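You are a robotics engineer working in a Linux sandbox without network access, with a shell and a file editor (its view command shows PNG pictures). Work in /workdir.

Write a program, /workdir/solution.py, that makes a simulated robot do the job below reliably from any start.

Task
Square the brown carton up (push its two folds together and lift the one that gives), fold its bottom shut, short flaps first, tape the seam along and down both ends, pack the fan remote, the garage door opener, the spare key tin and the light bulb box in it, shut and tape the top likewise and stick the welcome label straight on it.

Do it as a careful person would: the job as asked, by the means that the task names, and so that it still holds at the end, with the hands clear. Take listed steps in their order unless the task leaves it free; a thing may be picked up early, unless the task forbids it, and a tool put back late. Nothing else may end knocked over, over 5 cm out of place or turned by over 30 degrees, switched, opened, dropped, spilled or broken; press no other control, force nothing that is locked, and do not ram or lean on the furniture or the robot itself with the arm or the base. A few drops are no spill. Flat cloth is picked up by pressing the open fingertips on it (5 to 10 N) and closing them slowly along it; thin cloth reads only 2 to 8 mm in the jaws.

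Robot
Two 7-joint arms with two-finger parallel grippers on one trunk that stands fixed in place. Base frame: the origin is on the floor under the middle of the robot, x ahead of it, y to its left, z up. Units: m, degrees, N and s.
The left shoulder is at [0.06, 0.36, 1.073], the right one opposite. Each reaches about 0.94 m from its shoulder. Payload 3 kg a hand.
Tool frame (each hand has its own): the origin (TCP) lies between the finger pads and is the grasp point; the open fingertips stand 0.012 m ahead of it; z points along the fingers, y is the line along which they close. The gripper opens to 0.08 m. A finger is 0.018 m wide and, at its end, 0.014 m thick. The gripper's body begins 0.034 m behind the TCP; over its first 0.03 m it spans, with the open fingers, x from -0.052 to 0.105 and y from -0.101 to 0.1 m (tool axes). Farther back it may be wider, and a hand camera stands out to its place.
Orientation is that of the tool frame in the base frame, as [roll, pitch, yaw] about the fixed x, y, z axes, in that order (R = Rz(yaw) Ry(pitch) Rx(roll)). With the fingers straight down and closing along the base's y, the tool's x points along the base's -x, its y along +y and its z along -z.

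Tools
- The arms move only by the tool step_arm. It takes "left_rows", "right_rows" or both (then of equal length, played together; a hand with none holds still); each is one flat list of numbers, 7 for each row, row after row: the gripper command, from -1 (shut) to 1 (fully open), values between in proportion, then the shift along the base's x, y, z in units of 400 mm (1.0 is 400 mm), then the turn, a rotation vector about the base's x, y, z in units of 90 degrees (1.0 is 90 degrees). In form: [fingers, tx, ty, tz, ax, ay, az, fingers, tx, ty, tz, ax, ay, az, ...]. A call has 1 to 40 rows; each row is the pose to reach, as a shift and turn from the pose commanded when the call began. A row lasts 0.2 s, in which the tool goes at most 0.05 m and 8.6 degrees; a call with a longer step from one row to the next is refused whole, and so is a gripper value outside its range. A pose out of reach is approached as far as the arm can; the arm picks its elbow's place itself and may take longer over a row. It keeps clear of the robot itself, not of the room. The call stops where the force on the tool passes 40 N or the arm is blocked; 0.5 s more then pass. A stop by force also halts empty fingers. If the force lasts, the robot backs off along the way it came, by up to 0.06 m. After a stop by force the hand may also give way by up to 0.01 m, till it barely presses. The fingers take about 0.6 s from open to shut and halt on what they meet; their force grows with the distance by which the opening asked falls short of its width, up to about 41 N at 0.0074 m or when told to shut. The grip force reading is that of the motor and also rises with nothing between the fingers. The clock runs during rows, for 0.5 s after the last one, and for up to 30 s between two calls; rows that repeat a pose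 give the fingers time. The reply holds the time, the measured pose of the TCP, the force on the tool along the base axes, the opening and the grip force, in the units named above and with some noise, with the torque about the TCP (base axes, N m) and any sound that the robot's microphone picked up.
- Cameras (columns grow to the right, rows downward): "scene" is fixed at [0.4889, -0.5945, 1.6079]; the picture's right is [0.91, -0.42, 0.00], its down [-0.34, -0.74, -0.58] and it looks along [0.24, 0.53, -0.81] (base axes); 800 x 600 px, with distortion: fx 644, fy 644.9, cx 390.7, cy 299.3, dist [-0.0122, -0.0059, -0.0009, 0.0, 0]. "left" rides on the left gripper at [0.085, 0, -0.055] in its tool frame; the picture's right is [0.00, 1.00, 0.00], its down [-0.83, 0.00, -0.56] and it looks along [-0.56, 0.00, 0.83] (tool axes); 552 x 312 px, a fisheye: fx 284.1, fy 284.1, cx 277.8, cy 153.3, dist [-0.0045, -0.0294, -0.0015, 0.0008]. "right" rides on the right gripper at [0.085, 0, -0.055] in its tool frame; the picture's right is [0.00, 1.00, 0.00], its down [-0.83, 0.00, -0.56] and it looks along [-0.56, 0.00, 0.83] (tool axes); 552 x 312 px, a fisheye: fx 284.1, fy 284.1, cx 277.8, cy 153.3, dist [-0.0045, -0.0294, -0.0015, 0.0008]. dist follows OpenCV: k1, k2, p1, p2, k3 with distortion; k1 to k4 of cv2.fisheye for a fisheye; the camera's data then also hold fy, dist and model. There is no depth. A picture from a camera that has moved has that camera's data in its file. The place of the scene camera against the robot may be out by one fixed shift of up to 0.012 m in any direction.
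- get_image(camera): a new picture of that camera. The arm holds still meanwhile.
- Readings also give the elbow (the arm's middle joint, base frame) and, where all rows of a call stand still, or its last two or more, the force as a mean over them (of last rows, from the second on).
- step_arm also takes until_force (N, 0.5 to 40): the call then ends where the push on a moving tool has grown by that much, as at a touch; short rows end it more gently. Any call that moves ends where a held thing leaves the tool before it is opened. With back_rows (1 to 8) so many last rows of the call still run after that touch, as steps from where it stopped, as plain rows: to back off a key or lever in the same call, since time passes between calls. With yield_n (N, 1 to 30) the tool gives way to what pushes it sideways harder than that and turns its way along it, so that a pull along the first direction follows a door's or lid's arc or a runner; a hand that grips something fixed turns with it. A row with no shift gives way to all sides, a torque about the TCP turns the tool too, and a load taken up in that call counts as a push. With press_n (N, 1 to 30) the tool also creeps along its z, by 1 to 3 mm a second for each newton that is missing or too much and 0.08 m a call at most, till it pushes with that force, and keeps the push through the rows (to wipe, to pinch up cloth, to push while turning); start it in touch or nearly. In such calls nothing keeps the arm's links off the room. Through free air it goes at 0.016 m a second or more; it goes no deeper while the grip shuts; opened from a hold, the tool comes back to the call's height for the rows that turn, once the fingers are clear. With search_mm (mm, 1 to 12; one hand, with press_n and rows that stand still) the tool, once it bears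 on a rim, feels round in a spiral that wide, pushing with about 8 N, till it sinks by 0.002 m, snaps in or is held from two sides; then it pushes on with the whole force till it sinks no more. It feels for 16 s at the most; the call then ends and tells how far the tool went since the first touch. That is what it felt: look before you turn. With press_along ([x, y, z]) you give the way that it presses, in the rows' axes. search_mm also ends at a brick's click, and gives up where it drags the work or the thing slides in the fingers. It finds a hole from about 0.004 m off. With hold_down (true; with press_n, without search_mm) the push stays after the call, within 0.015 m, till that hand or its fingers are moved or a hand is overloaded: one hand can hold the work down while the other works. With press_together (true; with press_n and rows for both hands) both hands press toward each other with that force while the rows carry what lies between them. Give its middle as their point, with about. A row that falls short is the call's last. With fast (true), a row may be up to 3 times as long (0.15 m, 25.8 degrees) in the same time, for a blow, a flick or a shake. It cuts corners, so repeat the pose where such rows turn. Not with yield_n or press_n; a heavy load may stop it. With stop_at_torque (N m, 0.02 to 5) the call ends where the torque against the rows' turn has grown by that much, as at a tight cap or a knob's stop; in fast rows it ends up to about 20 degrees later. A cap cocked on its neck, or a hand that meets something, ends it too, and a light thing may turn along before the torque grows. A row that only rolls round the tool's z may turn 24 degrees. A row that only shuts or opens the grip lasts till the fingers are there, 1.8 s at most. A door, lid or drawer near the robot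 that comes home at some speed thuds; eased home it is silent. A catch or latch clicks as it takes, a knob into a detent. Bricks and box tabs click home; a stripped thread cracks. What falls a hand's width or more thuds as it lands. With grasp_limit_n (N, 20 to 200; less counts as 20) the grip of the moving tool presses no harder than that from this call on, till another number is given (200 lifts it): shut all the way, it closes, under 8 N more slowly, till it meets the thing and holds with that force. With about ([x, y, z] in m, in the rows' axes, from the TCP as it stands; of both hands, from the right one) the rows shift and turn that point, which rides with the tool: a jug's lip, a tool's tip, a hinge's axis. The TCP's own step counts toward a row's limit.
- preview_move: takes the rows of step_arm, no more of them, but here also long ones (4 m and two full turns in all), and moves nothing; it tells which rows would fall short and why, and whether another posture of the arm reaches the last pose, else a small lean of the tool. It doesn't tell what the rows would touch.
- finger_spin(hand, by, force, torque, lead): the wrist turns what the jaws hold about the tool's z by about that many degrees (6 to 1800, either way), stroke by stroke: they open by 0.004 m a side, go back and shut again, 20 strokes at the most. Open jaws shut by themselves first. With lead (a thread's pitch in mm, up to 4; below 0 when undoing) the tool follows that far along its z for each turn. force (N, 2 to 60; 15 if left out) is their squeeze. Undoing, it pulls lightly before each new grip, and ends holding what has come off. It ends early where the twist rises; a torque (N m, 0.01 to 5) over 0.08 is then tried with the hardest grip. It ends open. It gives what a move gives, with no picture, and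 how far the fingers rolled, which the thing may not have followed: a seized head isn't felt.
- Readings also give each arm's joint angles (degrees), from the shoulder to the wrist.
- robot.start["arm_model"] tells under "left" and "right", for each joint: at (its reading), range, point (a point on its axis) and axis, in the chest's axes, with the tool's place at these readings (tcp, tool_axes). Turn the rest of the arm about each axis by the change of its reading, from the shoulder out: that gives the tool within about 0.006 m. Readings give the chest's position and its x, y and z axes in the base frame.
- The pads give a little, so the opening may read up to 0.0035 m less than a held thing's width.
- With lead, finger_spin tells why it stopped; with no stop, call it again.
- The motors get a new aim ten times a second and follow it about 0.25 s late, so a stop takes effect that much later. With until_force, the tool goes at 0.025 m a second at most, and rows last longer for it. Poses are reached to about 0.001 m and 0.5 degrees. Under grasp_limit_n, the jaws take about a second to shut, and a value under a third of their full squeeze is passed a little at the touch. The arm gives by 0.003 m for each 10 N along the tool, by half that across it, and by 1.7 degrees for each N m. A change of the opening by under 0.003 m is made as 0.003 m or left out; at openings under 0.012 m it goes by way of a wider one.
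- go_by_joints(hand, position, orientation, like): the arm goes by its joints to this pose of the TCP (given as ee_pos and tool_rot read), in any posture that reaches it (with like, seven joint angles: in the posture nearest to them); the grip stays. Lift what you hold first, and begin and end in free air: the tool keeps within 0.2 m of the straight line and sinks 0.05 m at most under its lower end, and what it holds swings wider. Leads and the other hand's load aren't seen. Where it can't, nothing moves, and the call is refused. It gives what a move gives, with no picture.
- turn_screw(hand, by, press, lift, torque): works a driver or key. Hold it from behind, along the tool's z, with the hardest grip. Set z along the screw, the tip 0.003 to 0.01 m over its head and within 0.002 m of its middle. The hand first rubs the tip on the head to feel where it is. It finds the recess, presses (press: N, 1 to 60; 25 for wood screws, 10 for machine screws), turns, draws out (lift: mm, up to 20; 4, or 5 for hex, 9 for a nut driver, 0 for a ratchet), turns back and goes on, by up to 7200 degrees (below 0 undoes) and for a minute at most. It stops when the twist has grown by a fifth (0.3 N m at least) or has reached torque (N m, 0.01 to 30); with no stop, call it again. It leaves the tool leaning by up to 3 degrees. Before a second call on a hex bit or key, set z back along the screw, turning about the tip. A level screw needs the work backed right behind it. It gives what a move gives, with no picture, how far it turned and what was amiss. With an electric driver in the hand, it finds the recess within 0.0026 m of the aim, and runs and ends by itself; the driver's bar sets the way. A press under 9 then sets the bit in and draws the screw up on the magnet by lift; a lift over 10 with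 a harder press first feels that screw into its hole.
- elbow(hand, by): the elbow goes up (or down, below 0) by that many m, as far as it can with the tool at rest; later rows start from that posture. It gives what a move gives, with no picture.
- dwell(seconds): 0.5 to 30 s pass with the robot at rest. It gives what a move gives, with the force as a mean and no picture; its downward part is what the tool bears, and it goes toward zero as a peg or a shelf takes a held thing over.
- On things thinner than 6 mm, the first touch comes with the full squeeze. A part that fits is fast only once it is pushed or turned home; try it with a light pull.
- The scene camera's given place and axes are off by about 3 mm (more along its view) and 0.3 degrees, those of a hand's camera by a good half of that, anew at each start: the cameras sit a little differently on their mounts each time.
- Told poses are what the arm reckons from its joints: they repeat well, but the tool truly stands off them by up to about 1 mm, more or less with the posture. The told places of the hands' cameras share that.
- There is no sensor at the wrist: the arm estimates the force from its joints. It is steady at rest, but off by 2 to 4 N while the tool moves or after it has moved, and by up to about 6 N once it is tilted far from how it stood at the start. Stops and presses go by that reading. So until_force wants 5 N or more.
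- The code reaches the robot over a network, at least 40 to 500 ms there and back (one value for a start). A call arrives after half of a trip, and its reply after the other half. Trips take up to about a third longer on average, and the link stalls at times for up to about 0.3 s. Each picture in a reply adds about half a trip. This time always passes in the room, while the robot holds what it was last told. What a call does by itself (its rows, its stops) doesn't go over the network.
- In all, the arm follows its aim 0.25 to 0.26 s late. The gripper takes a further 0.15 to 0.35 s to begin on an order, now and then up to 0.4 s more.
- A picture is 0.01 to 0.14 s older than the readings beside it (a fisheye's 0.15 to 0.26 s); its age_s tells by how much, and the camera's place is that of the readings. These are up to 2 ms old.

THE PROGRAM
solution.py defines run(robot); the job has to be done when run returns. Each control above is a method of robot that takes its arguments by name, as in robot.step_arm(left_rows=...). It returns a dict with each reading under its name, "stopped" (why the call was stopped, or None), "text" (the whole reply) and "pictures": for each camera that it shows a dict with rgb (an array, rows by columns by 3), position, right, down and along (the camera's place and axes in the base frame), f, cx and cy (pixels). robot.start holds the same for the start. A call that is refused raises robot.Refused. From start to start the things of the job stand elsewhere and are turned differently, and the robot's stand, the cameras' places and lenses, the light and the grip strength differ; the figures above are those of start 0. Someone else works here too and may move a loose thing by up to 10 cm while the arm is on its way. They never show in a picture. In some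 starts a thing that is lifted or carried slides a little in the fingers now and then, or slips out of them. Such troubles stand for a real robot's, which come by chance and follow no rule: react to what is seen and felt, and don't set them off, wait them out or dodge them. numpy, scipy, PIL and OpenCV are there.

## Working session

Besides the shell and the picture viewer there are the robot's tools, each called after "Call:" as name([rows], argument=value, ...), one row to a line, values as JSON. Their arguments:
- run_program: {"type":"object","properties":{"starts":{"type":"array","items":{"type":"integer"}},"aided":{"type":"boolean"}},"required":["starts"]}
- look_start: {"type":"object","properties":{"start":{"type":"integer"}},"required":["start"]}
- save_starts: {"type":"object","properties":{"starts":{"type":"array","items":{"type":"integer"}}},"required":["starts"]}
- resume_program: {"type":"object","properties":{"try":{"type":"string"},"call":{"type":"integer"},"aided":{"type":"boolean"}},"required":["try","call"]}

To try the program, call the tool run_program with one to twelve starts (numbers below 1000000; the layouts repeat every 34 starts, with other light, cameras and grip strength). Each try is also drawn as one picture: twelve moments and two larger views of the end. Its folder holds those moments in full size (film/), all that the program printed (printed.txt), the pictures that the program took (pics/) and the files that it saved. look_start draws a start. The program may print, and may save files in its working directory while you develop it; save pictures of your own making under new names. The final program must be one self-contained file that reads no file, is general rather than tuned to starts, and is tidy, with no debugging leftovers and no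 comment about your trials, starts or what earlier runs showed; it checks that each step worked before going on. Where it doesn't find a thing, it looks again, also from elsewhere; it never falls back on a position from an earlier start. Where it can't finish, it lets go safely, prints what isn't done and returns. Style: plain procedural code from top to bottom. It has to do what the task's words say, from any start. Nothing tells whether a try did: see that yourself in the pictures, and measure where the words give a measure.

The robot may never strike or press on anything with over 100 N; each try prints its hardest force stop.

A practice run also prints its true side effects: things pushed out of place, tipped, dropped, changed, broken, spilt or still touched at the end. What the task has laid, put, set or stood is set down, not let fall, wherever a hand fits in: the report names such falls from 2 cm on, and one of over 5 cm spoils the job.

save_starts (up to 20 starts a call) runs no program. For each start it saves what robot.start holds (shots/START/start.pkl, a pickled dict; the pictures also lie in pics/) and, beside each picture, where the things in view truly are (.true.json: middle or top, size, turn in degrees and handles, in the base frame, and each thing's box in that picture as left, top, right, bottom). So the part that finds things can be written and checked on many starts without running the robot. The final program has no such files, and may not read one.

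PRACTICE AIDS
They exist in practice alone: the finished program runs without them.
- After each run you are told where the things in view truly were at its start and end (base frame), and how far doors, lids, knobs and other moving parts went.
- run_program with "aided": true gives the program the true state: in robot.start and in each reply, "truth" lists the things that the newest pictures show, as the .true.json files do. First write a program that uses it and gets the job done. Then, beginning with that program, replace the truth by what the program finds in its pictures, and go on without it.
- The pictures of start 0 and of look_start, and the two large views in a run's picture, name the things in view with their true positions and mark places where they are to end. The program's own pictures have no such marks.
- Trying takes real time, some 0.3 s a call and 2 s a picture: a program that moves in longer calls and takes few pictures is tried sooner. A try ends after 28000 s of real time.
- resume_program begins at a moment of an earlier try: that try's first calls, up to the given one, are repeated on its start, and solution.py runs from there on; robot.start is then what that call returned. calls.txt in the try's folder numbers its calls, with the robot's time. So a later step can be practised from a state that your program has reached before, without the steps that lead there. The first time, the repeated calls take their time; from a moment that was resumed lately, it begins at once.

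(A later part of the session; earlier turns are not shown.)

```bash
cd /workdir/w; cat p3_carton.py | sed -n 421,820p
```

```text
        elif there and S.gun_rest == RIGHT_WAY_UP:
            return
        elif there:
            tried(turn_gun_over)
        elif S.gun_rest in GUN_GRIPS and gun_room(here, along) > 0.005:
            tried(take_gun) and tried(put_gun, centre, nose)
        elif drag := plan_drag():
            tried(slide, *drag)
        elif S.rim:
            spots = [spot for spot in ASIDE_SPOTS if np.linalg.norm(spot - S.box[0]) > 0.04]
            tried(slide_box, S.rim, max(spots, key=lambda spot: np.linalg.norm(spot - here)), 0)
    raise Failed("the tape gun won't lie where it is put")


def parking_place():
    """A free place for the tape gun, out of the way to the right."""
    view = look_down("right", at_height(GUN_SPOTS[0], TABLE), 0.4)
    footprint = grid(np.arange(-0.17, 0.17, 0.005), np.arange(-0.08, 0.08, 0.005), [TABLE + 0.01])
    return max(GUN_SPOTS, key=lambda spot: min(0.96, share([view], "grey red tape card", spot + footprint))), X


# ---------------------------------------------------------------- squaring

FLAT_SPOT = vec(0.60, -0.38, 0)
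FOLD_SPOT = vec(0.60, -0.32, 0)
TAPE_SPOT = vec(0.612, -0.24, 0)
PACK_SPOT = vec(0.60, -0.40, 0)
SEAM_YAW = 9                    # for taping and packing: keeps the right arm within its reach at both ends


def fetch_flat():
    """See to it that the flat carton lies at its spot, its folds to the left and right."""
    for _ in range(9):
        centre, along = see(FLAT, 0.42)
        turn = wrap(-90 - yaw_of(along))
        if np.linalg.norm(centre - FLAT_SPOT) < 0.02 and abs(turn) < 5:
            return
        if tried(slide, at_height(centre + along * 0.03, 0.775), frame(-UP, -left_of(along)), centre, FLAT_SPOT, turn):
            S.places[FLAT] = FLAT_SPOT, -Y
    raise Failed("the flat carton won't slide into place")


def square_up(start, level):
    """Push the folds together, lift the right one and take the walls well past square, as they spring back.

    The walls begin at the angle start. Lying flat, the fold gives most easily when it is pushed at the height
    of its crease; level is the offset from there.
    """
    centre, along = S.box
    fold, hinge = centre - along * 0.11, centre + along * 0.11

    def corner(angle):
        return at_height(hinge, 0.7435) + 0.16 * (along * cos(angle) + UP * sin(angle))

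    def finger_at(tip, side, tilt):
        """The right hand, wide open, with its outer (1) or inner (-1) fingertip at a point."""
        R = frame(lean(-along, tilt), -left_of(along))
        return tip - side * 0.039 * (along * cos(tilt) - UP * sin(tilt)) - R[:, 2] * TIP, R, 0.078

    def lifter(angle, gap=-0.01, up=0.0):
        return finger_at(corner(angle) + along * gap + UP * (up + np.interp(angle, [40, 80], [level - 0.0005, -0.003])),
                         1, np.interp(angle, [40, 80], [10, 6]))

    def presser(angle, tilt=-8, clear=0.0):
        return finger_at(corner(angle) - along * np.interp(angle, [100, 135], [0.086, 0.078]) + UP * (clear + 0.001), -1, tilt)

    def backstop(angle, gap=0.0, up=0.0):
        out = 0.011 + gap + max(0.0, 0.043 - 0.055 * cos(angle) / sin(angle))
        return at_height(fold - along * out, TABLE + TIP + 0.003 + up), frame(-UP, -along), 0.04

    def fold_gives():
        gap, idle = 0.004, force("left")
        for angle, newtons in ((2, 9), (4.5, 23)):
            while (idle - force("left")) @ along < newtons and gap > -0.036:
                gap -= 0.004
                go("right", lifter(angle, gap + 0.004), lifter(angle, gap), step=0.003, touch=True)
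            rb(f'push {gap:.3f}')
        lift = (lifter(a, np.interp(a, [6, 22], [gap, -0.01])) for a in range(6, 39, 2))
        return ((idle - force("left")) @ along > 15 and go("right", *lift, step=0.008, touch=True, may_stop=True)
                and (idle - force("left")) @ along < 15)

    for hand, (p, R, opening) in zip(HANDS, (backstop(start, 0.012, 0.06), lifter(start, 0.012, 0.06))):
        reach(hand, p, R, height=0.97, opening=opening)
    move([backstop(start, 0.012, 0.004)], [lifter(start, 0.012, 0.004)], step=0.012)
    move([backstop(start)], [lifter(start, 0.004)], step=0.004, hold=1)
    if start < 10 and not fold_gives():
        go("right", lifter(2, 0.0), lifter(2, 0.02), step=0.008, may_stop=True)
        move([backstop(2, 0.012), backstop(2, 0.012, 0.1)], [(None,), lifter(2, 0.012, 0.1)], may_stop=True)
        raise Failed("the carton's fold doesn't give")
    angles = range(100, max(start, 38), -4)[::-1]
    move([backstop(a) for a in angles], [lifter(a) for a in angles], step=0.008, touch=HANDS); rb(100)
    need(any(go("right", presser(100, 6), presser(100), step=0.002, turn=2, touch=True, may_stop=True) for _ in range(3)),
         "the hand can't get on top of the carton")
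    go("left", backstop(100, 0.015, 0.01), backstop(100, 0.035, 0.12), backstop(100, 0.18, 0.29))
    go("right", *(presser(a) for a in range(103, 134, 3)), step=0.008, touch=True); rb(133)
    wait(8)
    go("right", *(presser(a, clear=0.006 + (133 - a) * 0.0007) for a in range(128, 90, -6)), step=0.012)
    shift("right", UP * 0.08)


def wall_angle():
    """Find the carton that lies on its side, and tell how far its short walls have risen."""
    slants = (0, 30, 60, 87)
    number = see_carton(*map(tube_shape, slants))
    return round(90 - slants[number] - S.skew)


def open_carton():
    angle = 0
    for level in (0, 0.001, -0.001, 0.002, 0, 0):
        if angle < 10:
            fetch_flat()
            angle, S.box = 2, (S.places[FLAT][0] - S.places[FLAT][1] * 0.08, S.places[FLAT][1])
        tried(square_up, angle, level)
        angle = wall_angle(); dbg('ANGLE', angle)
        if angle > 78:
            return
    raise Failed("the carton won't open")


# ---------------------------------------------------------------- turning the carton over

def roll(middle, half, across, angle, to):
    """Clamp the carton between both hands at a middle, roll it a quarter turn away about that line and set it down."""
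    def hands(point, turn, out):
        poses = []
        for hand in HANDS:
            R = rot(across, turn) @ frame(-SIDE[hand] * across, UP) @ rot(Y, -15)
            poses.append((point + SIDE[hand] * across * (half + out + 0.0015) - R[:, 2] * TIP, R, 0.04))
        return poses

    def both(*stations, **options):
        move(*zip(*(hands(*station) for station in stations)), **options)

    both((middle + UP * 0.06, angle, 0.13), (middle, angle, 0.1)); qq()
    both((middle, angle, 0.012), step=0.02)
    both((middle, angle, -0.005), step=0.006, hold=1, touch=HANDS)
    both((at_height(middle, 0.955), angle, -0.005), (at_height(to, 0.955), angle + 90, -0.005),
         (to + UP * 0.008, angle + 90, -0.005), step=0.02, turn=6, touch=HANDS)
    both((to, angle + 90, -0.005), step=0.004, hold=1, touch=HANDS); rb('rolled'); qq()
    both((to, angle + 90, 0.012), (to + UP * 0.08, min(angle + 90, 20), 0.05), step=0.015)


def stand_tube_up():
    need(abs(wall_angle() - 90) < 20, "the carton's walls have sprung back")
    centre, along = S.box
    away = left_of(along)
    roll(at_height(centre - away * 0.015, 0.864), HALF_LENGTH, -along, -35, at_height(FOLD_SPOT + away * 0.04, 0.886))
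    S.box = FOLD_SPOT, along


def tip_on_end():
    see_carton(box_shape(BOTTOM_RIM, "shut"))
    centre, along = S.box
    roll(at_height(centre - along * 0.04, 0.894), HALF_WIDTH, left_of(along), -80, at_height(PACK_SPOT + along * 0.062, 0.894))
    S.box = PACK_SPOT, along


def tip_upright():
    see_carton(upended_shape)
    centre, along = S.box
    roll(at_height(centre + along * 0.007, 0.894), HALF_WIDTH, left_of(along), -90, at_height(PACK_SPOT + along * 0.04, 0.825))
    S.box, S.rim = (PACK_SPOT, along), TOP_RIM


# ---------------------------------------------------------------- flaps

def fold_short_flaps(rim):
    """With the seam across, push both short flaps in and bend each far down, so that it springs back to level."""
    centre, along = S.box
    toward_robot = -left_of(along)

    def finger(hand, fold, up=0.0, back=0.0):
        inward = along * SIDE[hand]
        dip = np.interp(fold, [0, 60, 115, 170], [55, 50, 45, 82])
        rise = inward * sin(dip) + UP * cos(dip)
        R = frame(inward * cos(dip) - UP * sin(dip), toward_robot * cos(27) - rise * sin(27))
        flap, outside = inward * sin(fold) + UP * cos(fold), UP * sin(fold) - inward * cos(fold)
        thickness = 0.002 + 0.009 * abs(R[:, 0] @ outside) + 0.014 * abs(R[:, 1] @ outside)
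        tip = (at_height(centre - inward * (0.112 + back), rim - 0.004 + up) - toward_robot * 0.01
               + flap * np.interp(fold, [0, 90, 115], [0.06, 0.04, 0.035]) + outside * thickness)
        return tip - R[:, 2] * TIP, R, 0.0

    def both(*stations, **options):
        return move(*([finger(hand, *station) for station in stations] for hand in HANDS), **options)

    both((0, 0.06, 0.12), (0, 0, 0.1))
    both((0, 0, 0.015), step=0.02)
    both(*((fold,) for fold in range(5, 116, 10)), step=0.01, touch=HANDS)
    for hand in HANDS:
        go(hand, *(finger(hand, fold) for fold in np.linspace(115, 162, 8)), step=0.005, turn=5, touch=True)
        wait(6); rb('short', hand)
        go(hand, *(finger(hand, fold) for fold in np.linspace(162, 115, 6)), step=0.01, touch=True)
    both((100,), (85,), (85, 0.13), step=0.02)


def pinch_card(hand):
    jaws(hand, 0, grasp_limit_n=FULL_GRIP); rb('pinch', hand)
    need(0.0008 < width(hand) < 0.008, "the flap isn't between the fingers")


def turn_box(rim, spot, yaw):
    """Pinch a standing long flap from above and slide the carton to a spot, its seam along yaw."""
    centre, along = S.box

    def pinch(share, up=0.0):
        seam = rot(UP, share * wrap(yaw - yaw_of(along))) @ along
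        return at_height(centre + (spot - centre) * share - left_of(seam) * 0.0815, rim + 0.066 + up), frame(-UP, -seam)

    reach("right", *pinch(0, 0.06), height=rim + 0.16, opening=0.05)
    ease("right", pinch(0))
    pinch_card("right")
    go("right", *map(pinch, np.linspace(0, 1, 15)[1:]), turn=6)
    jaws("right", 0.04)
    shift("right", UP * 0.09)
    S.box = spot, heading(wrap(yaw + 45, 180) - 45)


def slide_box(rim, spot, yaw):
    """Slide the carton, its long flaps down, to a spot, its seam along yaw."""
    centre, along = S.box
    turn = wrap(yaw - yaw_of(along))
    slide(at_height(centre, rim + 0.06), frame(-UP, -along), centre, spot, turn + np.clip(turn, -5, 5))     # it shears before it turns
    S.box = spot, heading(yaw)


def crease_long_flaps(rim, sides):
    """With the seam ahead, pinch each long flap from its near end and bend it over until it stays half shut."""
    centre, along = S.box
    across, ahead = left_of(along), frame(along, UP)

    def pinch(side, fold, out=0.0):
        bent = rot(along, side * fold)
        return at_height(centre + side * across * 0.0815 - along * (0.097 + out), rim) + bent @ UP * 0.07, bent @ ahead

    swing("left", at_height(centre - along * 0.15 + across * 0.3, 1.12), ahead, POINTING_POSTURE)
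    go("left", (at_height(centre - along * 0.15 + across * 0.22, rim + 0.08),))
    for side in sides:
        go("left", (*pinch(side, 0, 0.05), 0.04), pinch(side, 0), step=0.025)
        pinch_card("left")
        go("left", *(pinch(side, fold) for fold in np.linspace(0, 72, 11)[1:]), hold=1, touch=True)
        wait(6)
        go("left", *(pinch(side, fold) for fold in (64, 56, 48, 42)))
        jaws("left", 0.02)
        go("left", pinch(side, 42, 0.05))
    go("left", (at_height(centre - along * 0.15, rim + 0.16),), (at_height(centre - along * 0.15 + across * 0.3, 1.15), ahead))
    swing("left", *watch_pose("left", centre), (*UPRIGHT_POSTURE, 0))


# ---------------------------------------------------------------- taping

TAPE_END = 0.047                # how far down the walls the tape goes: the two strips must not meet


def hold_flaps_shut(top):
    """Press both long flaps down with a finger each, and twist them against each other till the carton is square."""
    centre, along = S.box
    twist = np.clip(7 * S.skew, -20, 20)

    def fingers(turn, z):
        ahead = rot(UP, turn) @ along
        R = frame(lean(ahead, 35), ahead)
        return at_height(centre - along * 0.055, z) - R[:, 2] * TIP, R

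    reach("left", *fingers(-twist / 2, top + 0.1), height=top + 0.15, opening=0.08)
    go("left", fingers(-twist / 2, top + 0.014), step=0.015, touch=True)
    jaws("left", 0.028, touch=True)
    go("left", fingers(-twist / 2, top + 0.002), step=0.005, touch=True)
    press("left", 20, -UP)
    z = S.aim["left"][0][2] - TIP * cos(35)
    press("left", 20, -UP, fingers(twist / 2, z), turn=2, hold_down=True); rb('shut', 'left')
    need(abs(pose("left")[0][2] - top - 0.014) < 0.006, "the long flaps don't lie shut")


def hold_box_down(hand, top, ahead):
    """Press on the shut carton beside its long edge, so that it can't slide."""
    centre, along = S.box
    outward = SIDE[hand] * left_of(along)
    R = frame(lean(-outward, 35), outward)
    p = at_height(centre + along * ahead + outward * 0.064, top + 0.012) - R[:, 2] * TIP
    go(hand, (p + outward * 0.12 + UP * 0.1, R, 0.04), (p + outward * 0.02 + UP * 0.03,), (p,))
    press(hand, 25, -UP, hold_down=True); rb('held', hand); qq()
    need(abs(pose(hand)[0][2] - top - 0.014) < 0.008, "the carton isn't under the hand")


def tape_seam(top):
    """Roll the tape up the far end, along the seam and down the near end, and cut it."""
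    centre, along = S.box
    across, roller = left_of(along), ROLLER.copy()

    def gun(place, tilt):
        R = frame(across, UP) @ rot(UP, -tilt)
        return place - R @ roller, R @ GRIP_LEAN

    def feel(face, outward):
        """Press the roller on a face and tell how far out it stands from where it was thought to be."""
        press("right", 8, -outward, hold=16, touch=True)
        p, R = pose("right")
        off = (p + R @ GRIP_LEAN.T @ roller - face) @ outward - ROLLER_RADIUS; rb('feel %.4f' % off)
        need(abs(off) < 0.012, "the tape gun's roller doesn't meet the carton")
        return off

    def round_edge(edge, radius, bearings, tilts):
        return [gun(edge + radius * (UP * cos(b) + along * sin(b)), t) for b, t in zip(bearings, tilts)]

    def run_along(*waypoints, step=0.005, **options):
        go("right", *waypoints, step=step, turn=4, touch=True, **options); rb('run', 'right')

    far = at_height(centre + along * HALF_LENGTH, top)
    start = far + along * (ROLLER_RADIUS + 0.008) - UP * TAPE_END
    poised = gun(at_height(start - across * 0.24 - along * 0.13, 0.88), 0)
    go("right", (at_height(S.aim["right"][0], 0.95),), (poised[0] - across * 0.06,), poised)
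    swing("right", *poised, TAPING_POSTURE); qq(); gg('poised', ('right',))
    go("right", gun(far - across * 0.16 - along * 0.08 + UP * 0.03, 0), gun(at_height(start, top + 0.025), 0)); qq()
    go("right", gun(start, 0), step=0.012); qq()
    far = far + along * feel(far, along)
    for out in (0.0, -0.005, -0.01):
        S.heard = ""
        run_along(*(gun(far + along * out - UP * down, 0) for down in (TAPE_END, TAPE_END - 0.014)), hold=1)
        if "rip" in S.heard:
            break
        run_along(gun(start + UP * 0.014, 0), gun(start, 0))
    need("rip" in S.heard, "the tape doesn't stick")
    run_along(gun(far + along * out - UP * 0.005, 0))
    run_along(gun(far + along * 0.005 + UP * 0.021, 0), gun(far - along * 0.02 + UP * 0.021, 0))
    roller[0] -= feel(far, UP)
    run_along(gun(far - along * 0.055 + UP * 0.0095, 0), step=0.008)
    need(width("right") < 0.0235, "the tape gun's roller is caught")
    shift("left", UP * 0.07)
    shift("left", across * 0.15)
    hold_box_down("left", top, -0.03)
    near = far - along * 2 * HALF_LENGTH
    run_along(gun(near + along * 0.008 + UP * 0.009, 20), step=0.008); qq()
    run_along(*round_edge(near - UP * 0.007, 0.017, range(-10, -91, -20), range(28, 73, 11)),
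              gun(near - along * 0.017 - UP * 0.014, 72), hold=1); qq()
    S.unbroken = "snap" not in S.heard
    near = near - along * feel(near, -along)
    end = near - along * 0.0075 - UP * (TAPE_END - 0.005)
    run_along(gun(at_height(end, top - 0.014), 72), gun(end, 72), step=0.004, hold=2); qq()
    S.heard = ""
    for tilt, deeper, up in ((56, 2, 0), (48, 4, 0), (43, 5, 0), (38, 5, 0), (38, 3, 12), (38, 0, 40)):
        if "snap" not in S.heard:
            run_along(gun(end + (along * deeper + UP * up) / 1000, tilt), hold=1)
    need("snap" in S.heard, "the tape isn't cut")
    shift("right", -along * 0.03, step=0.005)
    shift("left", UP * 0.06)
    go("right", gun(end - along * 0.035 - across * 0.15 + UP * 0.05, 30), poised, (poised[0] - across * 0.06, DOWN)); qq()


def tape(rim, gun_place):
    S.unbroken = False
    hold_flaps_shut(rim + 0.002)
    take_gun()
    tape_seam(rim + 0.002)
    put_gun(*gun_place)


def is_taped(rim):
    """Whether the tape lies along the seam and down both ends."""
    centre, along = S.box

    def covered(view, line, sides):
        """How much of a line is browner than the card further out, on all or on any of its two sides."""
        colour = read(view, view["colour"], line[:, None] + left_of(along) * vec(-0.045, -0.01, 0.01, 0.045)[:, None])
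        brown = np.log(colour[..., 0] / colour[..., 2])
        return sides(brown[:, 1:3] > brown[:, ::3].mean(1, keepdims=True) + 0.1, axis=1).mean()

    seam = at_height(centre, rim) + along * np.linspace(-0.1, 0.1, 21)[:, None]
    shares = [max(covered(view, seam, np.all) for view in S.views)]
    for hand, end in zip(HANDS, (-along, along)):
        wall = at_height(centre + end * HALF_LENGTH, rim - 0.025)
        view = look_from(hand, wall + end * 0.07 + left_of(along) * SIDE[hand] * 0.15 + UP * 0.11, wall, -UP, 1.12); qq(hand)
        shares.append(covered(view, wall + UP * np.linspace(-0.015, 0.015, 11)[:, None], np.any))
        shift(hand, UP * 0.1)
    dbg('TAPE', np.round(shares, 2))
    return min(shares) > 0.7


def shut_face(rim, gun_place):
    """Look at the face that is up and do what it calls for next, till it is shut and taped."""
    for _ in range(14):
        stage = see_face(rim); dbg('stage', stage)
        spot = (FOLD_SPOT, -90) if stage == "open" else (TAPE_SPOT, SEAM_YAW)
        if stage == "shut" and S.unbroken and is_taped(rim):
            return
        if not box_is_at(*spot):
            tried(slide_box if STAGES[stage][1] else turn_box, rim, *spot)
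        elif stage == "open":
            tried(fold_short_flaps, rim)
        elif stage in ("short flaps in", "half creased"):
            tried(crease_long_flaps, rim, (-1,) if stage == "half creased" else (1, -1))
        else:
            bring_gun(*S.parking)
            if not tried(tape, rim, gun_place):
                bring_gun(*gun_place)
    raise Failed("the carton's flaps can't be shut and taped")
```

```bash
cd /workdir/runs; grep -v '^\s*$' 111_start167/printed.txt | sed -n '/===== 3/,$p' | grep -v 'pic ' | cut -c1-210 | head -90
```

```text
===== 3 shutting and taping the bottom t167 call 71
   carton [0.81 0.81 0.4  0.4 ]
BOX [ 0.6092 -0.3139] yaw -92.8 skew -32.0 err [79.7  0.5] 0.2 true skew -1.9  bbf=0 btf=0 bw=88.1 lbf=0 lw=91.9 rbf=0 rtf=-0 rw=91.9
  q [29, 41, 0, 106, 113, 61, -4] [-16, 47, -28, 101, 74, 108, -9]
rolled t187 |l [0.652, -0.195, 0.89] F[1.4, 9.8, 6.3] w0.0399 |r [0.636, -0.45, 0.89] F[-5.1, -16.9, 7.4] w0.0399
  q [30, 63, 2, 66, 92, 71, 108] [-9, 55, -26, 83, 71, 120, 87]
   carton [0.92 0.79 0.53 0.49 0.47]
BOX [ 0.5982 -0.3181] yaw -93.0 skew 0.0 err [-2.2  2.1] 0.0 true skew 0.0  bbf=0 bw=90 fbf=0.1 lbf=0 ltf=0 lw=90 rbf=0 rtf=-0 rw=90
stage open
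short t217 |l [0.61, -0.235, 0.906] F[-0.9, -4.0, 6.2] w0.0
short t228 |r [0.604, -0.402, 0.906] F[-1.9, 3.2, 9.2] w0.0
   carton [0.79 0.92 0.64 0.55 0.64]
BOX [ 0.5976 -0.318 ] yaw -93.2 skew 1.1 err [-2.7  1.7] -0.2 true skew 1.0  bbf=0 bw=91 fbf=0.1 lbf=90.6 lw=89 rbf=90.3 rtf=-0 rw=89
stage short flaps in
pinch t249 |r [0.516, -0.313, 0.988] F[-0.2, -0.6, 2.8] w0.003
   carton [0.66 0.84 0.71 0.56 0.56]
BOX [ 0.6139 -0.2379] yaw 8.8 skew 2.3 err [-2.7  2.1] -0.2 true skew 2.4  bbf=0 bw=92.4 fbf=-0.1 lbf=90.5 lw=87.6 rbf=90.2
stage short flaps in
pinch t272 |l [0.506, -0.172, 0.992] F[1.4, 4.8, 1.6] w0.003
pinch t289 |l [0.53, -0.333, 0.992] F[0.0, 3.6, 0.2] w0.0034
   carton [0.45 0.51 0.69 0.88 0.53]
BOX [ 0.6143 -0.2371] yaw 8.5 skew 2.0 err [-1.7  1.9] -0.5 true skew 2.0  bbf=40.5 bw=92 fbf=41 lbf=90.4 lw=88 rbf=90.2
stage creased
   locate tape gun sure 1.00 [ 0.66   -0.8001] 0.0 err [-1.  -0.1] 0.0 z0.769 tilt 0
shut t338 |l [0.555, -0.247, 0.938] F[0.6, 2.5, 20.3] w0.0281
grip t348 |r [0.62, -0.818, 0.769] F[-0.3, 0.0, 1.7] w0.022
   GUN taken centre [ 0.  -0.5 11. ] handle [ -4.  -1. -15.] ff 21.8 M [-0.43, 0.09, -0.2]  bbf=90.3 bw=90.6 fbf=90.3 ftf=0.9 lbf=90.3 ltf=0 lw=89.4 rbf=90.3 rw=89.4
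  q [58, 47, -2, 73, -40, 55, -86] [-40, 43, 19, 73, 48, 108, 57]
   GUN poised centre [ 1.   0.5 11. ] handle [ -4.   0. -17.] ff 22.5 M [-0.18, -0.21, -0.81]  bbf=90.3 bw=90.6 fbf=90.3 ftf=0.8 lbf=90.3 ltf=0 lw=89.4 rbf=90.3 rw=89.4
  q [58, 47, -2, 73, -40, 55, -86] [-20, 45, 26, 64, 55, 89, 73]
  q [58, 47, -2, 73, -40, 55, -86] [-19, 49, 25, 68, 54, 86, 68]
   HEARD t365 heard: rip
feel -0.0183 t365 |l [0.554, -0.247, 0.938] F[-0.2, 2.1, 19.1] w0.0281 |r [0.749, -0.218, 1.06] F[0.3, -3.8, -1.8] w0.0239
Letting go, as the tape gun's roller doesn't meet the carton.
FAILED Failed("the tape gun's roller doesn't meet the carton") ['tape:1393', 'tape_seam:1355', 'feel:1339', 'need:29']
 t365 |l [0.554, -0.247, 0.938] F[-0.2, 2.1, 19.1] w0.0281 |r [0.749, -0.218, 1.06] F[0.3, -3.8, -1.8] w0.0239
  q [58, 47, -2, 73, -40, 55, -86] [-22, 42, 25, 80, 56, 84, 62]
   HEARD t376 heard: snap
   locate tape gun sure 1.00 [ 0.6631 -0.8007] 0.2 err [-0.9  0.3] 0.2 z0.769 tilt 0
   carton [0.44 0.51 0.57 0.61 0.71]
BOX [ 0.6124 -0.2346] yaw 7.3 skew 0.5 err [-2.5  1.5] 0.3 true skew 0.6  bbf=53.4 bw=90.6 fbf=53.4 lbf=90.5 lw=89.4 rbf=90.3
stage shut
   locate tape gun sure 0.99 [ 0.6631 -0.8006] 0.2 err [-0.9  0.4] 0.2 z0.769 tilt 0
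shut t423 |l [0.551, -0.243, 0.938] F[-1.0, 2.5, 20.2] w0.0277
grip t433 |r [0.623, -0.818, 0.769] F[-1.6, 0.3, 4.5] w0.022
   GUN taken centre [ 0.   0.5 11. ] handle [ -4.   0. -15.] ff 21.6 M [-0.26, 0.17, -0.31]  bbf=90.3 bw=90.8 fbf=90.3 ftf=1.8 lbf=90.3 ltf=0 lw=89.2 rbf=90.2 rw=89.2
  q [68, 44, -16, 80, -29, 45, -95] [-39, 41, 16, 76, 50, 107, 56]
   GUN poised centre [ 0.   0.5 13. ] handle [ -6.   0. -16.] ff 21.7 M [-0.35, -0.22, -0.78]  bbf=90.3 bw=90.8 fbf=90.3 ftf=1.7 lbf=90.3 ltf=0 lw=89.2 rbf=90.2 rw=89.2
  q [68, 44, -16, 80, -29, 45, -95] [-19, 43, 23, 67, 57, 88, 73]
  q [68, 44, -16, 80, -29, 45, -95] [-18, 47, 22, 70, 56, 86, 66]
   HEARD t451 heard: rip
feel -0.0182 t451 |l [0.551, -0.244, 0.938] F[-1.1, 1.5, 19.2] w0.0281 |r [0.747, -0.217, 1.06] F[0.1, -4.8, -1.7] w0.0239
Letting go, as the tape gun's roller doesn't meet the carton.
FAILED Failed("the tape gun's roller doesn't meet the carton") ['tape:1393', 'tape_seam:1355', 'feel:1339', 'need:29']
 t451 |l [0.551, -0.244, 0.938] F[-1.1, 1.5, 19.2] w0.0281 |r [0.747, -0.217, 1.06] F[0.1, -4.8, -1.7] w0.0239
  q [68, 44, -16, 80, -29, 45, -95] [-21, 40, 23, 82, 58, 84, 61]
   HEARD t453 heard: rip
   HEARD t461 heard: snap
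   locate tape gun sure 1.00 [ 0.6653 -0.8005] 0.4 err [-1.7 -0.5] 0.4 z0.769 tilt 0
   carton [0.46 0.51 0.56 0.61 0.8 ]
BOX [ 0.6111 -0.2288] yaw 7.1 skew 0.8 err [-2.1  1.1] 0.1 true skew 0.8  bbf=53.4 bw=90.8 fbf=53.4 lbf=90.5 lw=89.2 rbf=90.3
stage shut
   locate tape gun sure 0.99 [ 0.6651 -0.8005] 0.5 err [-1.9 -0.5] 0.5 z0.769 tilt 0
shut t512 |l [0.55, -0.237, 0.938] F[-0.6, 2.4, 19.2] w0.0274
grip t522 |r [0.624, -0.818, 0.769] F[-1.7, 0.7, 3.1] w0.022
   GUN taken centre [ 1.   0.5 12. ] handle [ -4.   0. -13.] ff 21.9 M [-0.27, 0.13, -0.12]  bbf=90.3 bw=90.3 fbf=90.3 ftf=1.3 lbf=90.2 ltf=0 lw=89.7 rbf=90.2 rw=89.7
  q [51, 43, 6, 80, -48, 51, -86] [-40, 40, 18, 79, 50, 105, 56]
   GUN poised centre [ 0.   0.5 13. ] handle [ -4.   0. -16.] ff 22.0 M [-0.25, -0.4, -0.94]  bbf=90.3 bw=90.3 fbf=90.3 ftf=1.2 lbf=90.2 ltf=0 lw=89.7 rbf=90.2 rw=89.7
  q [52, 43, 6, 80, -48, 51, -86] [-20, 43, 25, 68, 56, 87, 73]
  q [52, 43, 6, 80, -48, 51, -86] [-19, 47, 24, 71, 56, 84, 67]
   HEARD t541 heard: rip
feel -0.0171 t541 |l [0.55, -0.237, 0.938] F[0.0, 2.0, 19.4] w0.0274 |r [0.748, -0.211, 1.06] F[-0.1, -4.0, -2.0] w0.0236
Letting go, as the tape gun's roller doesn't meet the carton.
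FAILED Failed("the tape gun's roller doesn't meet the carton") ['tape:1393', 'tape_seam:1355', 'feel:1339', 'need:29']
 t541 |l [0.55, -0.237, 0.938] F[0.0, 2.0, 19.4] w0.0274 |r [0.748, -0.211, 1.06] F[-0.1, -4.0, -2.0] w0.0236
  q [52, 43, 6, 80, -48, 51, -86] [-22, 40, 25, 82, 58, 82, 61]
   HEARD t551 heard: snap
   locate tape gun sure 1.00 [ 0.6667 -0.8008] 0.2 err [-1.3  0.2] 0.2 z0.769 tilt 0
   carton [0.46 0.51 0.57 0.62 0.81]
BOX [ 0.6106 -0.2268] yaw 7.3 skew 0.2 err [-2.1  1.2] 0.3 true skew 0.5  bbf=53.4 bw=90.5 fbf=53.4 lbf=90.5 lw=89.5 rbf=90.3
stage shut
   locate tape gun sure 1.00 [ 0.6672 -0.8012] 0.3 err [-0.8 -0.2] 0.3 z0.769 tilt 0
shut t598 |l [0.55, -0.235, 0.938] F[1.8, 2.3, 19.9] w0.0277
grip t607 |r [0.627, -0.819, 0.768] F[-1.4, 0.5, 0.2] w0.022
   GUN taken centre [ 1.   1.5 10. ] handle [ -4.   1. -16.] ff 21.8 M [-0.21, -0.02, -0.22]  bbf=90.3 bw=90.6 fbf=90.3 ftf=1.6 lbf=90.2 ltf=0 lw=89.4 rbf=90.2 rw=89.4
  q [62, 42, -8, 83, -37, 45, -92] [-38, 40, 15, 78, 51, 107, 55]
   GUN poised centre [ 1.   0.5 12. ] handle [ -4.   0. -16.] ff 21.5 M [-0.25, -0.34, -0.93]  bbf=90.3 bw=90.6 fbf=90.3 ftf=1.5 lbf=90.2 ltf=0 lw=89.4 rbf=90.2 rw=89.4
  q [62, 42, -8, 83, -37, 45, -91] [-18, 43, 23, 68, 58, 88, 72]
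  q [62, 42, -8, 83, -37, 45, -91] [-17, 46, 22, 71, 57, 85, 66]
   HEARD t625 heard: rip
```

```bash
cd /workdir/runs; grep -v '^\s*$' 111_start167/printed.txt | sed -n '/===== 3/,$p' | grep -v 'pic ' | cut -c1-190 | grep -vE '^  q|locate|carton \[' | tail -n +62 | head -50; echo; echo ======168; grep -v '^\s*$' 111_start168/printed.txt | sed -n '/===== 3/,$p' | grep -E 'feel|FAILED|GUN|=====|HEARD|TAPE|STOP' | cut -c1-170 | head -70; grep -h -m1 -oE 'ff [0-9.]+' 111*/printed.txt
```

```text
 t625 |l [0.55, -0.235, 0.938] F[1.5, 2.2, 19.5] w0.0277 |r [0.743, -0.21, 1.06] F[1.5, -4.4, -1.1] w0.0239
   HEARD t627 heard: rip
   HEARD t635 heard: snap
BOX [ 0.6082 -0.2183] yaw 7.4 skew 1.2 err [-1.7  0.7] 0.4 true skew 0.6  bbf=90.3 bw=90.6 fbf=90.3 lbf=90.4 lw=89.4 rbf=90.4
stage shut
BOX [ 0.6107 -0.2281] yaw 8.2 skew -0.2 err [-0.7  2.2] 0.2 true skew -0.2  bbf=90.3 bw=89.8 fbf=90.3 lbf=90.4 lw=90.2 rbf=90.3
stage shut
shut t707 |l [0.55, -0.237, 0.938] F[-0.8, 1.8, 20.8] w0.0281
grip t717 |r [0.629, -0.82, 0.769] F[-1.5, 1.4, 2.4] w0.022
   GUN taken centre [ 0.   1.5 11. ] handle [ -5.   1. -15.] ff 22.0 M [-0.41, -0.09, -0.23]  bbf=90.3 btf=0.5 bw=89.9 fbf=90.3 lbf=90.4 ltf=0 lw=90.1 rbf=90.4 rw=90.1
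   GUN poised centre [ 0.  -0.5 12. ] handle [ -6.   0. -16.] ff 22.3 M [-0.31, -0.28, -0.85]  bbf=90.3 bw=90 fbf=90.3 lbf=90.4 ltf=0 lw=90 rbf=90.4 rw=90
   HEARD t735 heard: rip
feel -0.0196 t735 |l [0.549, -0.237, 0.938] F[-1.5, 1.9, 19.4] w0.0281 |r [0.743, -0.21, 1.061] F[1.2, -4.3, -2.0] w0.0239
Letting go, as the tape gun's roller doesn't meet the carton.
FAILED Failed("the tape gun's roller doesn't meet the carton") ['tape:1393', 'tape_seam:1355', 'feel:1339', 'need:29']
 t735 |l [0.549, -0.237, 0.938] F[-1.5, 1.9, 19.4] w0.0281 |r [0.743, -0.21, 1.061] F[1.2, -4.3, -2.0] w0.0239
   HEARD t737 heard: rip
   HEARD t745 heard: snap
BOX [ 0.6091 -0.2225] yaw 8.3 skew 0.6 err [-1.6  0.8] 0.3 true skew 0.0  bbf=90.3 bw=90 fbf=90.3 lbf=90.6 lw=90 rbf=90.5
stage shut
BOX [ 0.6096 -0.2251] yaw 8.3 skew -0.2 err [-1.6  2.2] 0.3 true skew -0.3  bbf=90.3 bw=89.7 fbf=90.3 lbf=90.5 lw=90.3 rbf=90.4
stage shut
BOX [ 0.6101 -0.2249] yaw 8.5 skew -0.4 err [-1.8  2.5] 0.5 true skew -0.5  bbf=90.3 bw=89.5 fbf=90.3 lbf=90.5 lw=90.5 rbf=90.3
stage shut
BOX [ 0.61   -0.2255] yaw 8.6 skew -0.3 err [-0.4  2.2] -0.4 true skew -0.6  bbf=90.3 bw=89.4 fbf=90.3 lbf=90.5 lw=90.6 rbf=90.3
stage shut
shut t863 |l [0.548, -0.236, 0.938] F[-0.9, 1.1, 19.7] w0.0281
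grip t873 |r [0.633, -0.819, 0.768] F[-0.5, 0.5, 1.2] w0.022
   GUN taken centre [ 1.  -0.5 11. ] handle [ -3.  -1. -15.] ff 21.7 M [-0.18, -0.16, -0.34]  bbf=90.3 btf=1 bw=89.5 fbf=90.3 lbf=90.5 ltf=0 lw=90.5 rbf=90.5 rw=90.5
   GUN poised centre [ 1.   0.5 10. ] handle [ -3.  -0. -17.] ff 22.7 M [-0.05, -0.07, -0.95]  bbf=90.3 bw=89.5 fbf=90.3 lbf=90.5 ltf=0 lw=90.5 rbf=90.5 rw=90.5
   HEARD t892 heard: rip
feel -0.0193 t892 |l [0.548, -0.236, 0.938] F[-1.6, 0.9, 18.9] w0.0281 |r [0.744, -0.205, 1.06] F[-0.2, -3.8, -2.1] w0.0239
Letting go, as the tape gun's roller doesn't meet the carton.
FAILED Failed("the tape gun's roller doesn't meet the carton") ['tape:1393', 'tape_seam:1355', 'feel:1339', 'need:29']
 t892 |l [0.548, -0.236, 0.938] F[-1.6, 0.9, 18.9] w0.0281 |r [0.744, -0.205, 1.06] F[-0.2, -3.8, -2.1] w0.0239
   HEARD t894 heard: rip
   HEARD t902 heard: snap
BOX [ 0.6095 -0.2176] yaw 8.4 skew 0.1 err [-1.6  0.7] 0.4 true skew -0.4  bbf=90.3 bw=89.6 fbf=90.3 lbf=90.6 lw=90.4 rbf=90.5
stage shut
FAILED Failed("the carton's flaps can't be shut and taped") ['shut_bottom:1694', 'shut_face:1435']
 t945 |l [0.42, 0.3, 1.12] F[-1.1, 2.1, 1.1] w0.0802 |r [0.612, -0.24, 1.011] F[-2.3, 0.2, -0.1] w0.0802
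Stopped: the carton's flaps can't be shut and taped. Not done: shutting and taping the bottom, packing the spare key tin, packing the garage door opener, packing the fan remote, packing the 

======168
===== 3 shutting and taping the bottom t188 call 77
   GUN taken centre [ 9.   1.5 37. ] handle [ 5.  2. 10.] ff 0.0 M [0.11, 0.06, -0.25]  bbf=90.3 bw=89.3 fbf=90.3 ftf=1.6 lbf=90.2 ltf=0 lw=90.7 rbf=90.2
   GUN poised centre [17.  -1.5 46. ] handle [ 3.  1. -3.] ff 43.6 M [0.01, 0.0, -0.39]  bbf=90.3 bw=89.3 fbf=90.3 ftf=1.6 lbf=90.2 ltf=0 lw=90.7 rbf=90.2
feel -0.0039 t389 |l [0.552, -0.253, 0.939] F[0.1, -1.1, 20.3] w0.0276 |r [0.764, -0.221, 1.06] F[3.8, -2.1, -1.2] w0.0215
FAILED Failed("the tape doesn't stick") ['tape:1393', 'tape_seam:1362', 'need:29']
   STOP stopped in row 2 (right hand): the force on the tool changed by as much as was asked; the commanded pose now lies on the row's line, as far along as t
   GUN taken centre [-1.   0.5 11. ] handle [ -4.   1. -14.] ff 44.2 M [0.1, 0.36, -0.28]  bbf=90.3 bw=90.4 fbf=90.3 lbf=90.3 ltf=0 lw=89.6 rbf=90.3 rw=89.6
   GUN poised centre [ 0.  -0.5 10. ] handle [ -5.  -0. -15.] ff 44.1 M [0.27, 0.05, -0.43]  bbf=90.3 bw=90.4 fbf=90.3 lbf=90.3 ltf=0 lw=89.6 rbf=90.3 rw=89.6
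   HEARD t490 heard: rip
feel -0.0030 t490 |l [0.551, -0.247, 0.939] F[0.3, -0.3, 20.2] w0.0281 |r [0.763, -0.22, 1.06] F[5.8, -1.8, -2.5] w0.0219
   HEARD t492 heard: rip
   HEARD t494 heard: rip
   HEARD t497 heard: rip
feel 0.0007 t501 |l [0.551, -0.248, 0.939] F[0.8, -1.0, 19.8] w0.0281 |r [0.735, -0.224, 1.119] F[1.3, -3.1, 4.2] w0.0219
   HEARD t503 heard: rip
   HEARD t520 heard: rip, rip, rip, rip, rip
   HEARD t534 heard: rip
feel -0.0029 t534 |l [0.576, -0.173, 0.939] F[0.0, -0.8, 24.6] w0.0403 |r [0.327, -0.274, 0.996] F[-7.5, -3.9, -1.2] w0.0219
   HEARD t537 heard: rip
   HEARD t544 heard: snap
   GUN put centre [-1.   0.5 12. ] handle [ -5.   1. -15.] ff 44.0 M [0.17, 0.25, -0.23]  bbf=90.4 btf=2 bw=90.4 fbf=90.3 lbf=91 lw=89.6 rbf=91.2 rw=89.6
TAPE [1. 1. 1.]
===== 4 packing the spare key tin t625 call 252
===== 5 packing the garage door opener t735 call 292
===== 6 packing the fan remote t821 call 326
===== 7 packing the light bulb box t905 call 360
===== 8 shutting and taping the top t999 call 398
   GUN taken centre [ 0.   0.5 12. ] handle [ -4.   1. -13.] ff 44.7 M [0.12, 0.31, -0.28]  bbf=90 btf=90.3 bw=90.4 ftf=90.3 lbf=89.7 ltf=90.3 lw=89.6 rtf=90.4
   GUN poised centre [ 1.   0.5 11. ] handle [ -3.   1. -14.] ff 44.2 M [0.1, -0.02, -0.19]  bbf=90 btf=90.3 bw=90.4 ftf=90.3 lbf=89.7 ltf=90.4 lw=89.6 rtf=90.4
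   STOP stopped in row 6 (right hand): the held thing left the tool; the commanded pose is now the measured one
FAILED Failed('the tape gun has slipped out of the fingers') ['tape:1393', 'tape_seam:1353', 'go:172', 'move:1742', 'move:163']
   GUN taken centre [4.  0.5 9. ] handle [ -1.  -1. -17.] ff 44.5 M [0.27, 0.03, -0.05]  bbf=90 btf=53.4 fbf=90 ftf=53.4 rbf=89.7 rtf=90.5 rw=89.6
   GUN put centre [ 3.   0.5 10. ] handle [ -2.   0. -17.] ff 43.8 M [0.28, 0.3, -0.11]  bbf=90 btf=53.4 bw=90.4 lbf=89.7 ltf=90.2 lw=89.6 rbf=89.7 rtf=90.5
   GUN taken centre [-1.  -0.5 11. ] handle [ -5.  -0. -14.] ff 44.0 M [0.2, 0.33, -0.06] 
   GUN put centre [ 0.   0.5 12. ] handle [ -5.   1. -15.] ff 43.6 M [0.1, 0.14, 0.08]  bbf=90 btf=53.4 bw=90.4 lbf=89.7 ltf=90.2 lw=89.6 rbf=89.7 rtf=90.5
FAILED Failed("the carton's flaps can't be shut and taped") ['shut_top:1702', 'shut_face:1435']
ff 25.1
ff 44.1
ff 28.7
ff 33.1
ff 26.8
ff 22.0
ff 43.9
ff 35.7
ff 23.9
ff 25.1
```

```bash
cd /workdir/runs; grep -v '^\s*$' 111_start168/printed.txt | sed -n '/===== 8/,$p' | grep -vE 'pic |^  q' | cut -c1-190 | tail -n +18 | head -70; for d in 111* 090* ; do echo $d $(grep -m1 -oE 'ff [0-9.]+' $d/printed.txt) $(grep -E '^feel' $d/printed.txt | awk 'NR%3==1 {print $2, $(NF-3), $NF}'); done
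```

```text
BOX [ 0.6121 -0.2405] yaw 8.4 skew -0.6  btf=40.6 ftf=40.7 ltf=90.2
stage creased
   locate tape gun sure 1.00 [ 0.6618 -0.8012] -0.0 err [-1.2 -2.2] -0.0 z0.769 tilt 0
shut t1160 |l [0.551, -0.251, 0.86] F[2.4, -2.3, 20.2] w0.0279
grip t1170 |r [0.622, -0.819, 0.769] F[1.4, -0.4, 0.4] w0.0219
   GUN taken centre [ 0.   0.5 12. ] handle [ -4.   1. -13.] ff 44.7 M [0.12, 0.31, -0.28]  bbf=90 btf=90.3 bw=90.4 ftf=90.3 lbf=89.7 ltf=90.3 lw=89.6 rtf=90.4
   GUN poised centre [ 1.   0.5 11. ] handle [ -3.   1. -14.] ff 44.2 M [0.1, -0.02, -0.19]  bbf=90 btf=90.3 bw=90.4 ftf=90.3 lbf=89.7 ltf=90.4 lw=89.6 rtf=90.4
   STOP stopped in row 6 (right hand): the held thing left the tool; the commanded pose is now the measured one
Letting go, as the tape gun has slipped out of the fingers.
FAILED Failed('the tape gun has slipped out of the fingers') ['tape:1393', 'tape_seam:1353', 'go:172', 'move:1742', 'move:163']
 t1182 |l [0.551, -0.251, 0.86] F[1.8, -1.0, 20.7] w0.0279 |r [0.743, -0.297, 1.055] F[0.5, -2.9, 1.3] w0.0
   locate tape gun sure 0.24 [ 0.8965 -0.1584] 70.0 err [ 68.5 137.6] 19.0 z0.789 tilt 90
   fallen tape gun [0.33 0.47 0.75 0.38 0.34 0.4  0.64] [ 0.8269 -0.2971] -132 (-90, 21) err [-1.1 -1.1] -3.0 z0.789 tilt 90
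   locate tape gun sure 0.19 [ 0.8994 -0.1605] 66.3 err [ 71.4 135.5] 15.3 z0.789 tilt 90
   fallen tape gun [0.33 0.46 0.77 0.44 0.35 0.41 0.65] [ 0.8269 -0.2971] -132 (-90, 21) err [-1.1 -1.1] -3.0 z0.789 tilt 90
   carton [0.44 0.47 0.6  0.62 0.82]
BOX [ 0.6126 -0.2362] yaw 7.8 skew -0.5  btf=53.4 ftf=53.4 ltf=90.3
DRAG [-0.0978  0.0208 -0.    ] 0 0.05 [-0.1294  0.2241 -0.9659]
   locate tape gun sure 0.91 [ 0.7644 -0.2755] -124.2 err [-0.6 -2.5] -0.2 z0.769 tilt 0
   locate tape gun sure 0.89 [ 0.7648 -0.2756] -124.2 err [-0.2 -2.6] -0.2 z0.769 tilt 0
   carton [0.35 0.44 0.58 0.65 0.76]
BOX [ 0.5934 -0.216 ] yaw 16.4 skew -0.9  btf=53.3 ftf=53.3 ltf=90.2 rtf=90.6
   locate tape gun sure 0.97 [ 0.7898 -0.3099] -88.9 err [-0.2 -2.9] 0.1 z0.769 tilt 0
   carton [0.38 0.45 0.61 0.54 0.8 ]
BOX [ 0.5977 -0.4992] yaw 20.2 skew -1.2 err [ 1.3 -0.8] 0.2 true skew -0.4  btf=53.4 ftf=53.4 ltf=90.2 lw=89.6 rtf=90.5
grip t1300 |r [0.772, -0.27, 0.768] F[-1.5, 0.0, -0.6] w0.0219
   GUN taken centre [4.  0.5 9. ] handle [ -1.  -1. -17.] ff 44.5 M [0.27, 0.03, -0.05]  bbf=90 btf=53.4 fbf=90 ftf=53.4 rbf=89.7 rtf=90.5 rw=89.6
   GUN put centre [ 3.   0.5 10. ] handle [ -2.   0. -17.] ff 43.8 M [0.28, 0.3, -0.11]  bbf=90 btf=53.4 bw=90.4 lbf=89.7 ltf=90.2 lw=89.6 rbf=89.7 rtf=90.5
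set t1315 |r [0.62, -0.818, 0.769] F[0.3, -0.3, -0.5] w0.06
   locate tape gun sure 1.00 [ 0.6565 -0.8015] 0.0 err [-1.5 -1.5] 0.0 z0.769 tilt 0
   carton [0.4  0.47 0.64 0.56 0.82]
BOX [ 0.5982 -0.4988] yaw 20.1 skew -0.7 err [ 1.8 -0.4] 0.1 true skew -0.4  btf=53.4 ftf=53.4 ltf=90.2 lw=89.6
   carton [0.4  0.48 0.65 0.56 0.83]
BOX [ 0.5981 -0.4991] yaw 20.1 skew -0.7 err [ 1.7 -0.7] 0.1 true skew -0.4  btf=53.4 ftf=53.4 ltf=90.2 lw=89.6
   locate tape gun sure 1.00 [ 0.6567 -0.8019] -0.0 err [-1.3 -1.9] -0.0 z0.769 tilt 0
grip t1379 |r [0.616, -0.819, 0.769] F[-1.4, 0.8, 1.3] w0.0219
   GUN taken centre [-1.  -0.5 11. ] handle [ -5.  -0. -14.] ff 44.0 M [0.2, 0.33, -0.06] 
   GUN put centre [ 0.   0.5 12. ] handle [ -5.   1. -15.] ff 43.6 M [0.1, 0.14, 0.08]  bbf=90 btf=53.4 bw=90.4 lbf=89.7 ltf=90.2 lw=89.6 rbf=89.7 rtf=90.5
set t1389 |r [0.636, -0.52, 0.77] F[0.9, -0.5, -1.2] w0.06
   locate tape gun sure 0.84 [ 0.6701 -0.4911] 17.6 err [-0.9 -1.1] 0.6 z0.769 tilt 0
   carton [0.43 0.5  0.68 0.72 0.82]
BOX [ 0.6123 -0.2416] yaw 18.9 skew -0.6 err [ 1.2 -0.7] -0.1 true skew -0.4  btf=53.4 ftf=53.4 ltf=90.2 lw=89.6
stage shut
   carton [0.42 0.52 0.67 0.73 0.83]
BOX [ 0.6127 -0.2414] yaw 18.5 skew -0.6 err [ 2.9 -0.1] 0.5 true skew -0.4  btf=53.4 ftf=53.4 ltf=90.2 lw=89.6
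stage shut
   carton [0.42 0.5  0.67 0.72 0.82]
BOX [ 0.6125 -0.2414] yaw 18.3 skew -0.6 err [ 2.8 -0.1] 0.3 true skew -0.4  btf=53.4 ftf=53.4 ltf=90.2 lw=89.6
stage shut
   carton [0.43 0.51 0.68 0.73 0.83]
BOX [ 0.6123 -0.2414] yaw 18.2 skew -0.5 err [ 1.5 -0.1] 0.2 true skew -0.4  btf=53.4 ftf=53.4 ltf=90.2 lw=89.6
stage shut
   carton [0.43 0.51 0.68 0.73 0.83]
BOX [ 0.6123 -0.2414] yaw 18.0 skew -0.6 err [ 1.5 -0. ] -0.0 true skew -0.4  btf=53.4 ftf=53.4 ltf=90.2 lw=89.6
stage shut
   carton [0.43 0.51 0.67 0.72 0.82]
BOX [ 0.6117 -0.2417] yaw 17.8 skew -0.6 err [ 1.  -0.3] -0.2 true skew -0.4  btf=53.4 ftf=53.4 ltf=90.2 lw=89.6
stage shut
   carton [0.44 0.5  0.67 0.72 0.82]
BOX [ 0.612  -0.2417] yaw 17.7 skew -0.5 err [ 1.3 -0.3] -0.3 true skew -0.4  btf=53.4 ftf=53.4 ltf=90.1 lw=89.6
stage shut
   carton [0.43 0.51 0.68 0.72 0.82]
BOX [ 0.6122 -0.2416] yaw 17.6 skew -0.6 err [2.8 0.2] 0.6 true skew -0.4  btf=53.4 ftf=53.4 ltf=90.1 lw=89.6
stage shut
   carton [0.44 0.49 0.67 0.72 0.81]
BOX [ 0.6119 -0.2414] yaw 17.3 skew -0.6 err [2.6 0.3] 0.3 true skew -0.4  btf=53.4 ftf=53.4 ltf=90.1 lw=89.6
stage shut
   carton [0.44 0.51 0.68 0.73 0.83]
BOX [ 0.6116 -0.2414] yaw 17.2 skew -0.4 err [1.3 0.4] 0.2 true skew -0.4  btf=53.4 ftf=53.4 ltf=90.1 lw=89.6
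stage shut
111_start158 ff 25.1 -0.0059 F[3.0, w0.0224 -0.0033 F[2.4, w0.0221
111_start161 ff 44.1 -0.0016 F[2.1, w0.022 -0.0007 F[3.3, w0.022
111_start162 ff 28.7 -0.0016 F[3.1, w0.0219 0.0008 F[4.3, w0.0219
111_start163 ff 33.1 -0.0012 F[4.7, w0.0218 -0.0019 F[4.2, w0.0218
111_start165 ff 26.8 -0.0021 F[5.6, w0.022
111_start167 ff 22.0 -0.0183 F[0.3, w0.0239 -0.0208 F[1.5, w0.0239
111_start168 ff 43.9 -0.0039 F[3.8, w0.0215 -0.0029 F[-7.5, w0.0219
111_start169 ff 35.7 -0.0024 F[4.4, w0.0219 -0.0007 F[3.7, w0.0219
111_start190 ff 23.9 -0.0039 F[5.5, w0.0221 -0.0028 F[5.4, w0.0221
111_start191 ff 25.1 -0.0005 F[3.1, w0.022 0.0000 F[4.9, w0.022
090_start137 ff 34.5 -0.0013 F[3.2, w0.0218 -0.0006 F[4.2, w0.0218
090_start141 ff 29.2 -0.0026 F[2.8, w0.022 -0.0027 F[3.9, w0.022
090_start142 ff 39.3 -0.0024 F[5.3, w0.022
090_start144 ff 23.7 -0.0009 F[3.6, w0.022 -0.0011 F[5.0, w0.022
090_start145 ff 22.1 -0.0037 F[4.3, w0.0221 -0.0023 F[5.7, w0.0221
090_start146 ff 39.3 -0.0012 F[5.2, w0.0218 -0.0015 F[5.1, w0.0221
090_start147 ff 33.0 -0.0005 F[2.1, w0.022 -0.0001 F[4.4, w0.022
090_start148 ff 34.1 -0.0021 F[4.1, w0.0218 -0.0005 F[3.4, w0.0218
090_start149 ff 27.6 -0.0038 F[3.3, w0.0221 -0.0040 F[3.2, w0.0223
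090_start96 ff 38.2 -0.0025 F[4.4, w0.0218 -0.0017 F[-6.4, w0.0218 -0.0024 F[-6.7, w0.0218
```

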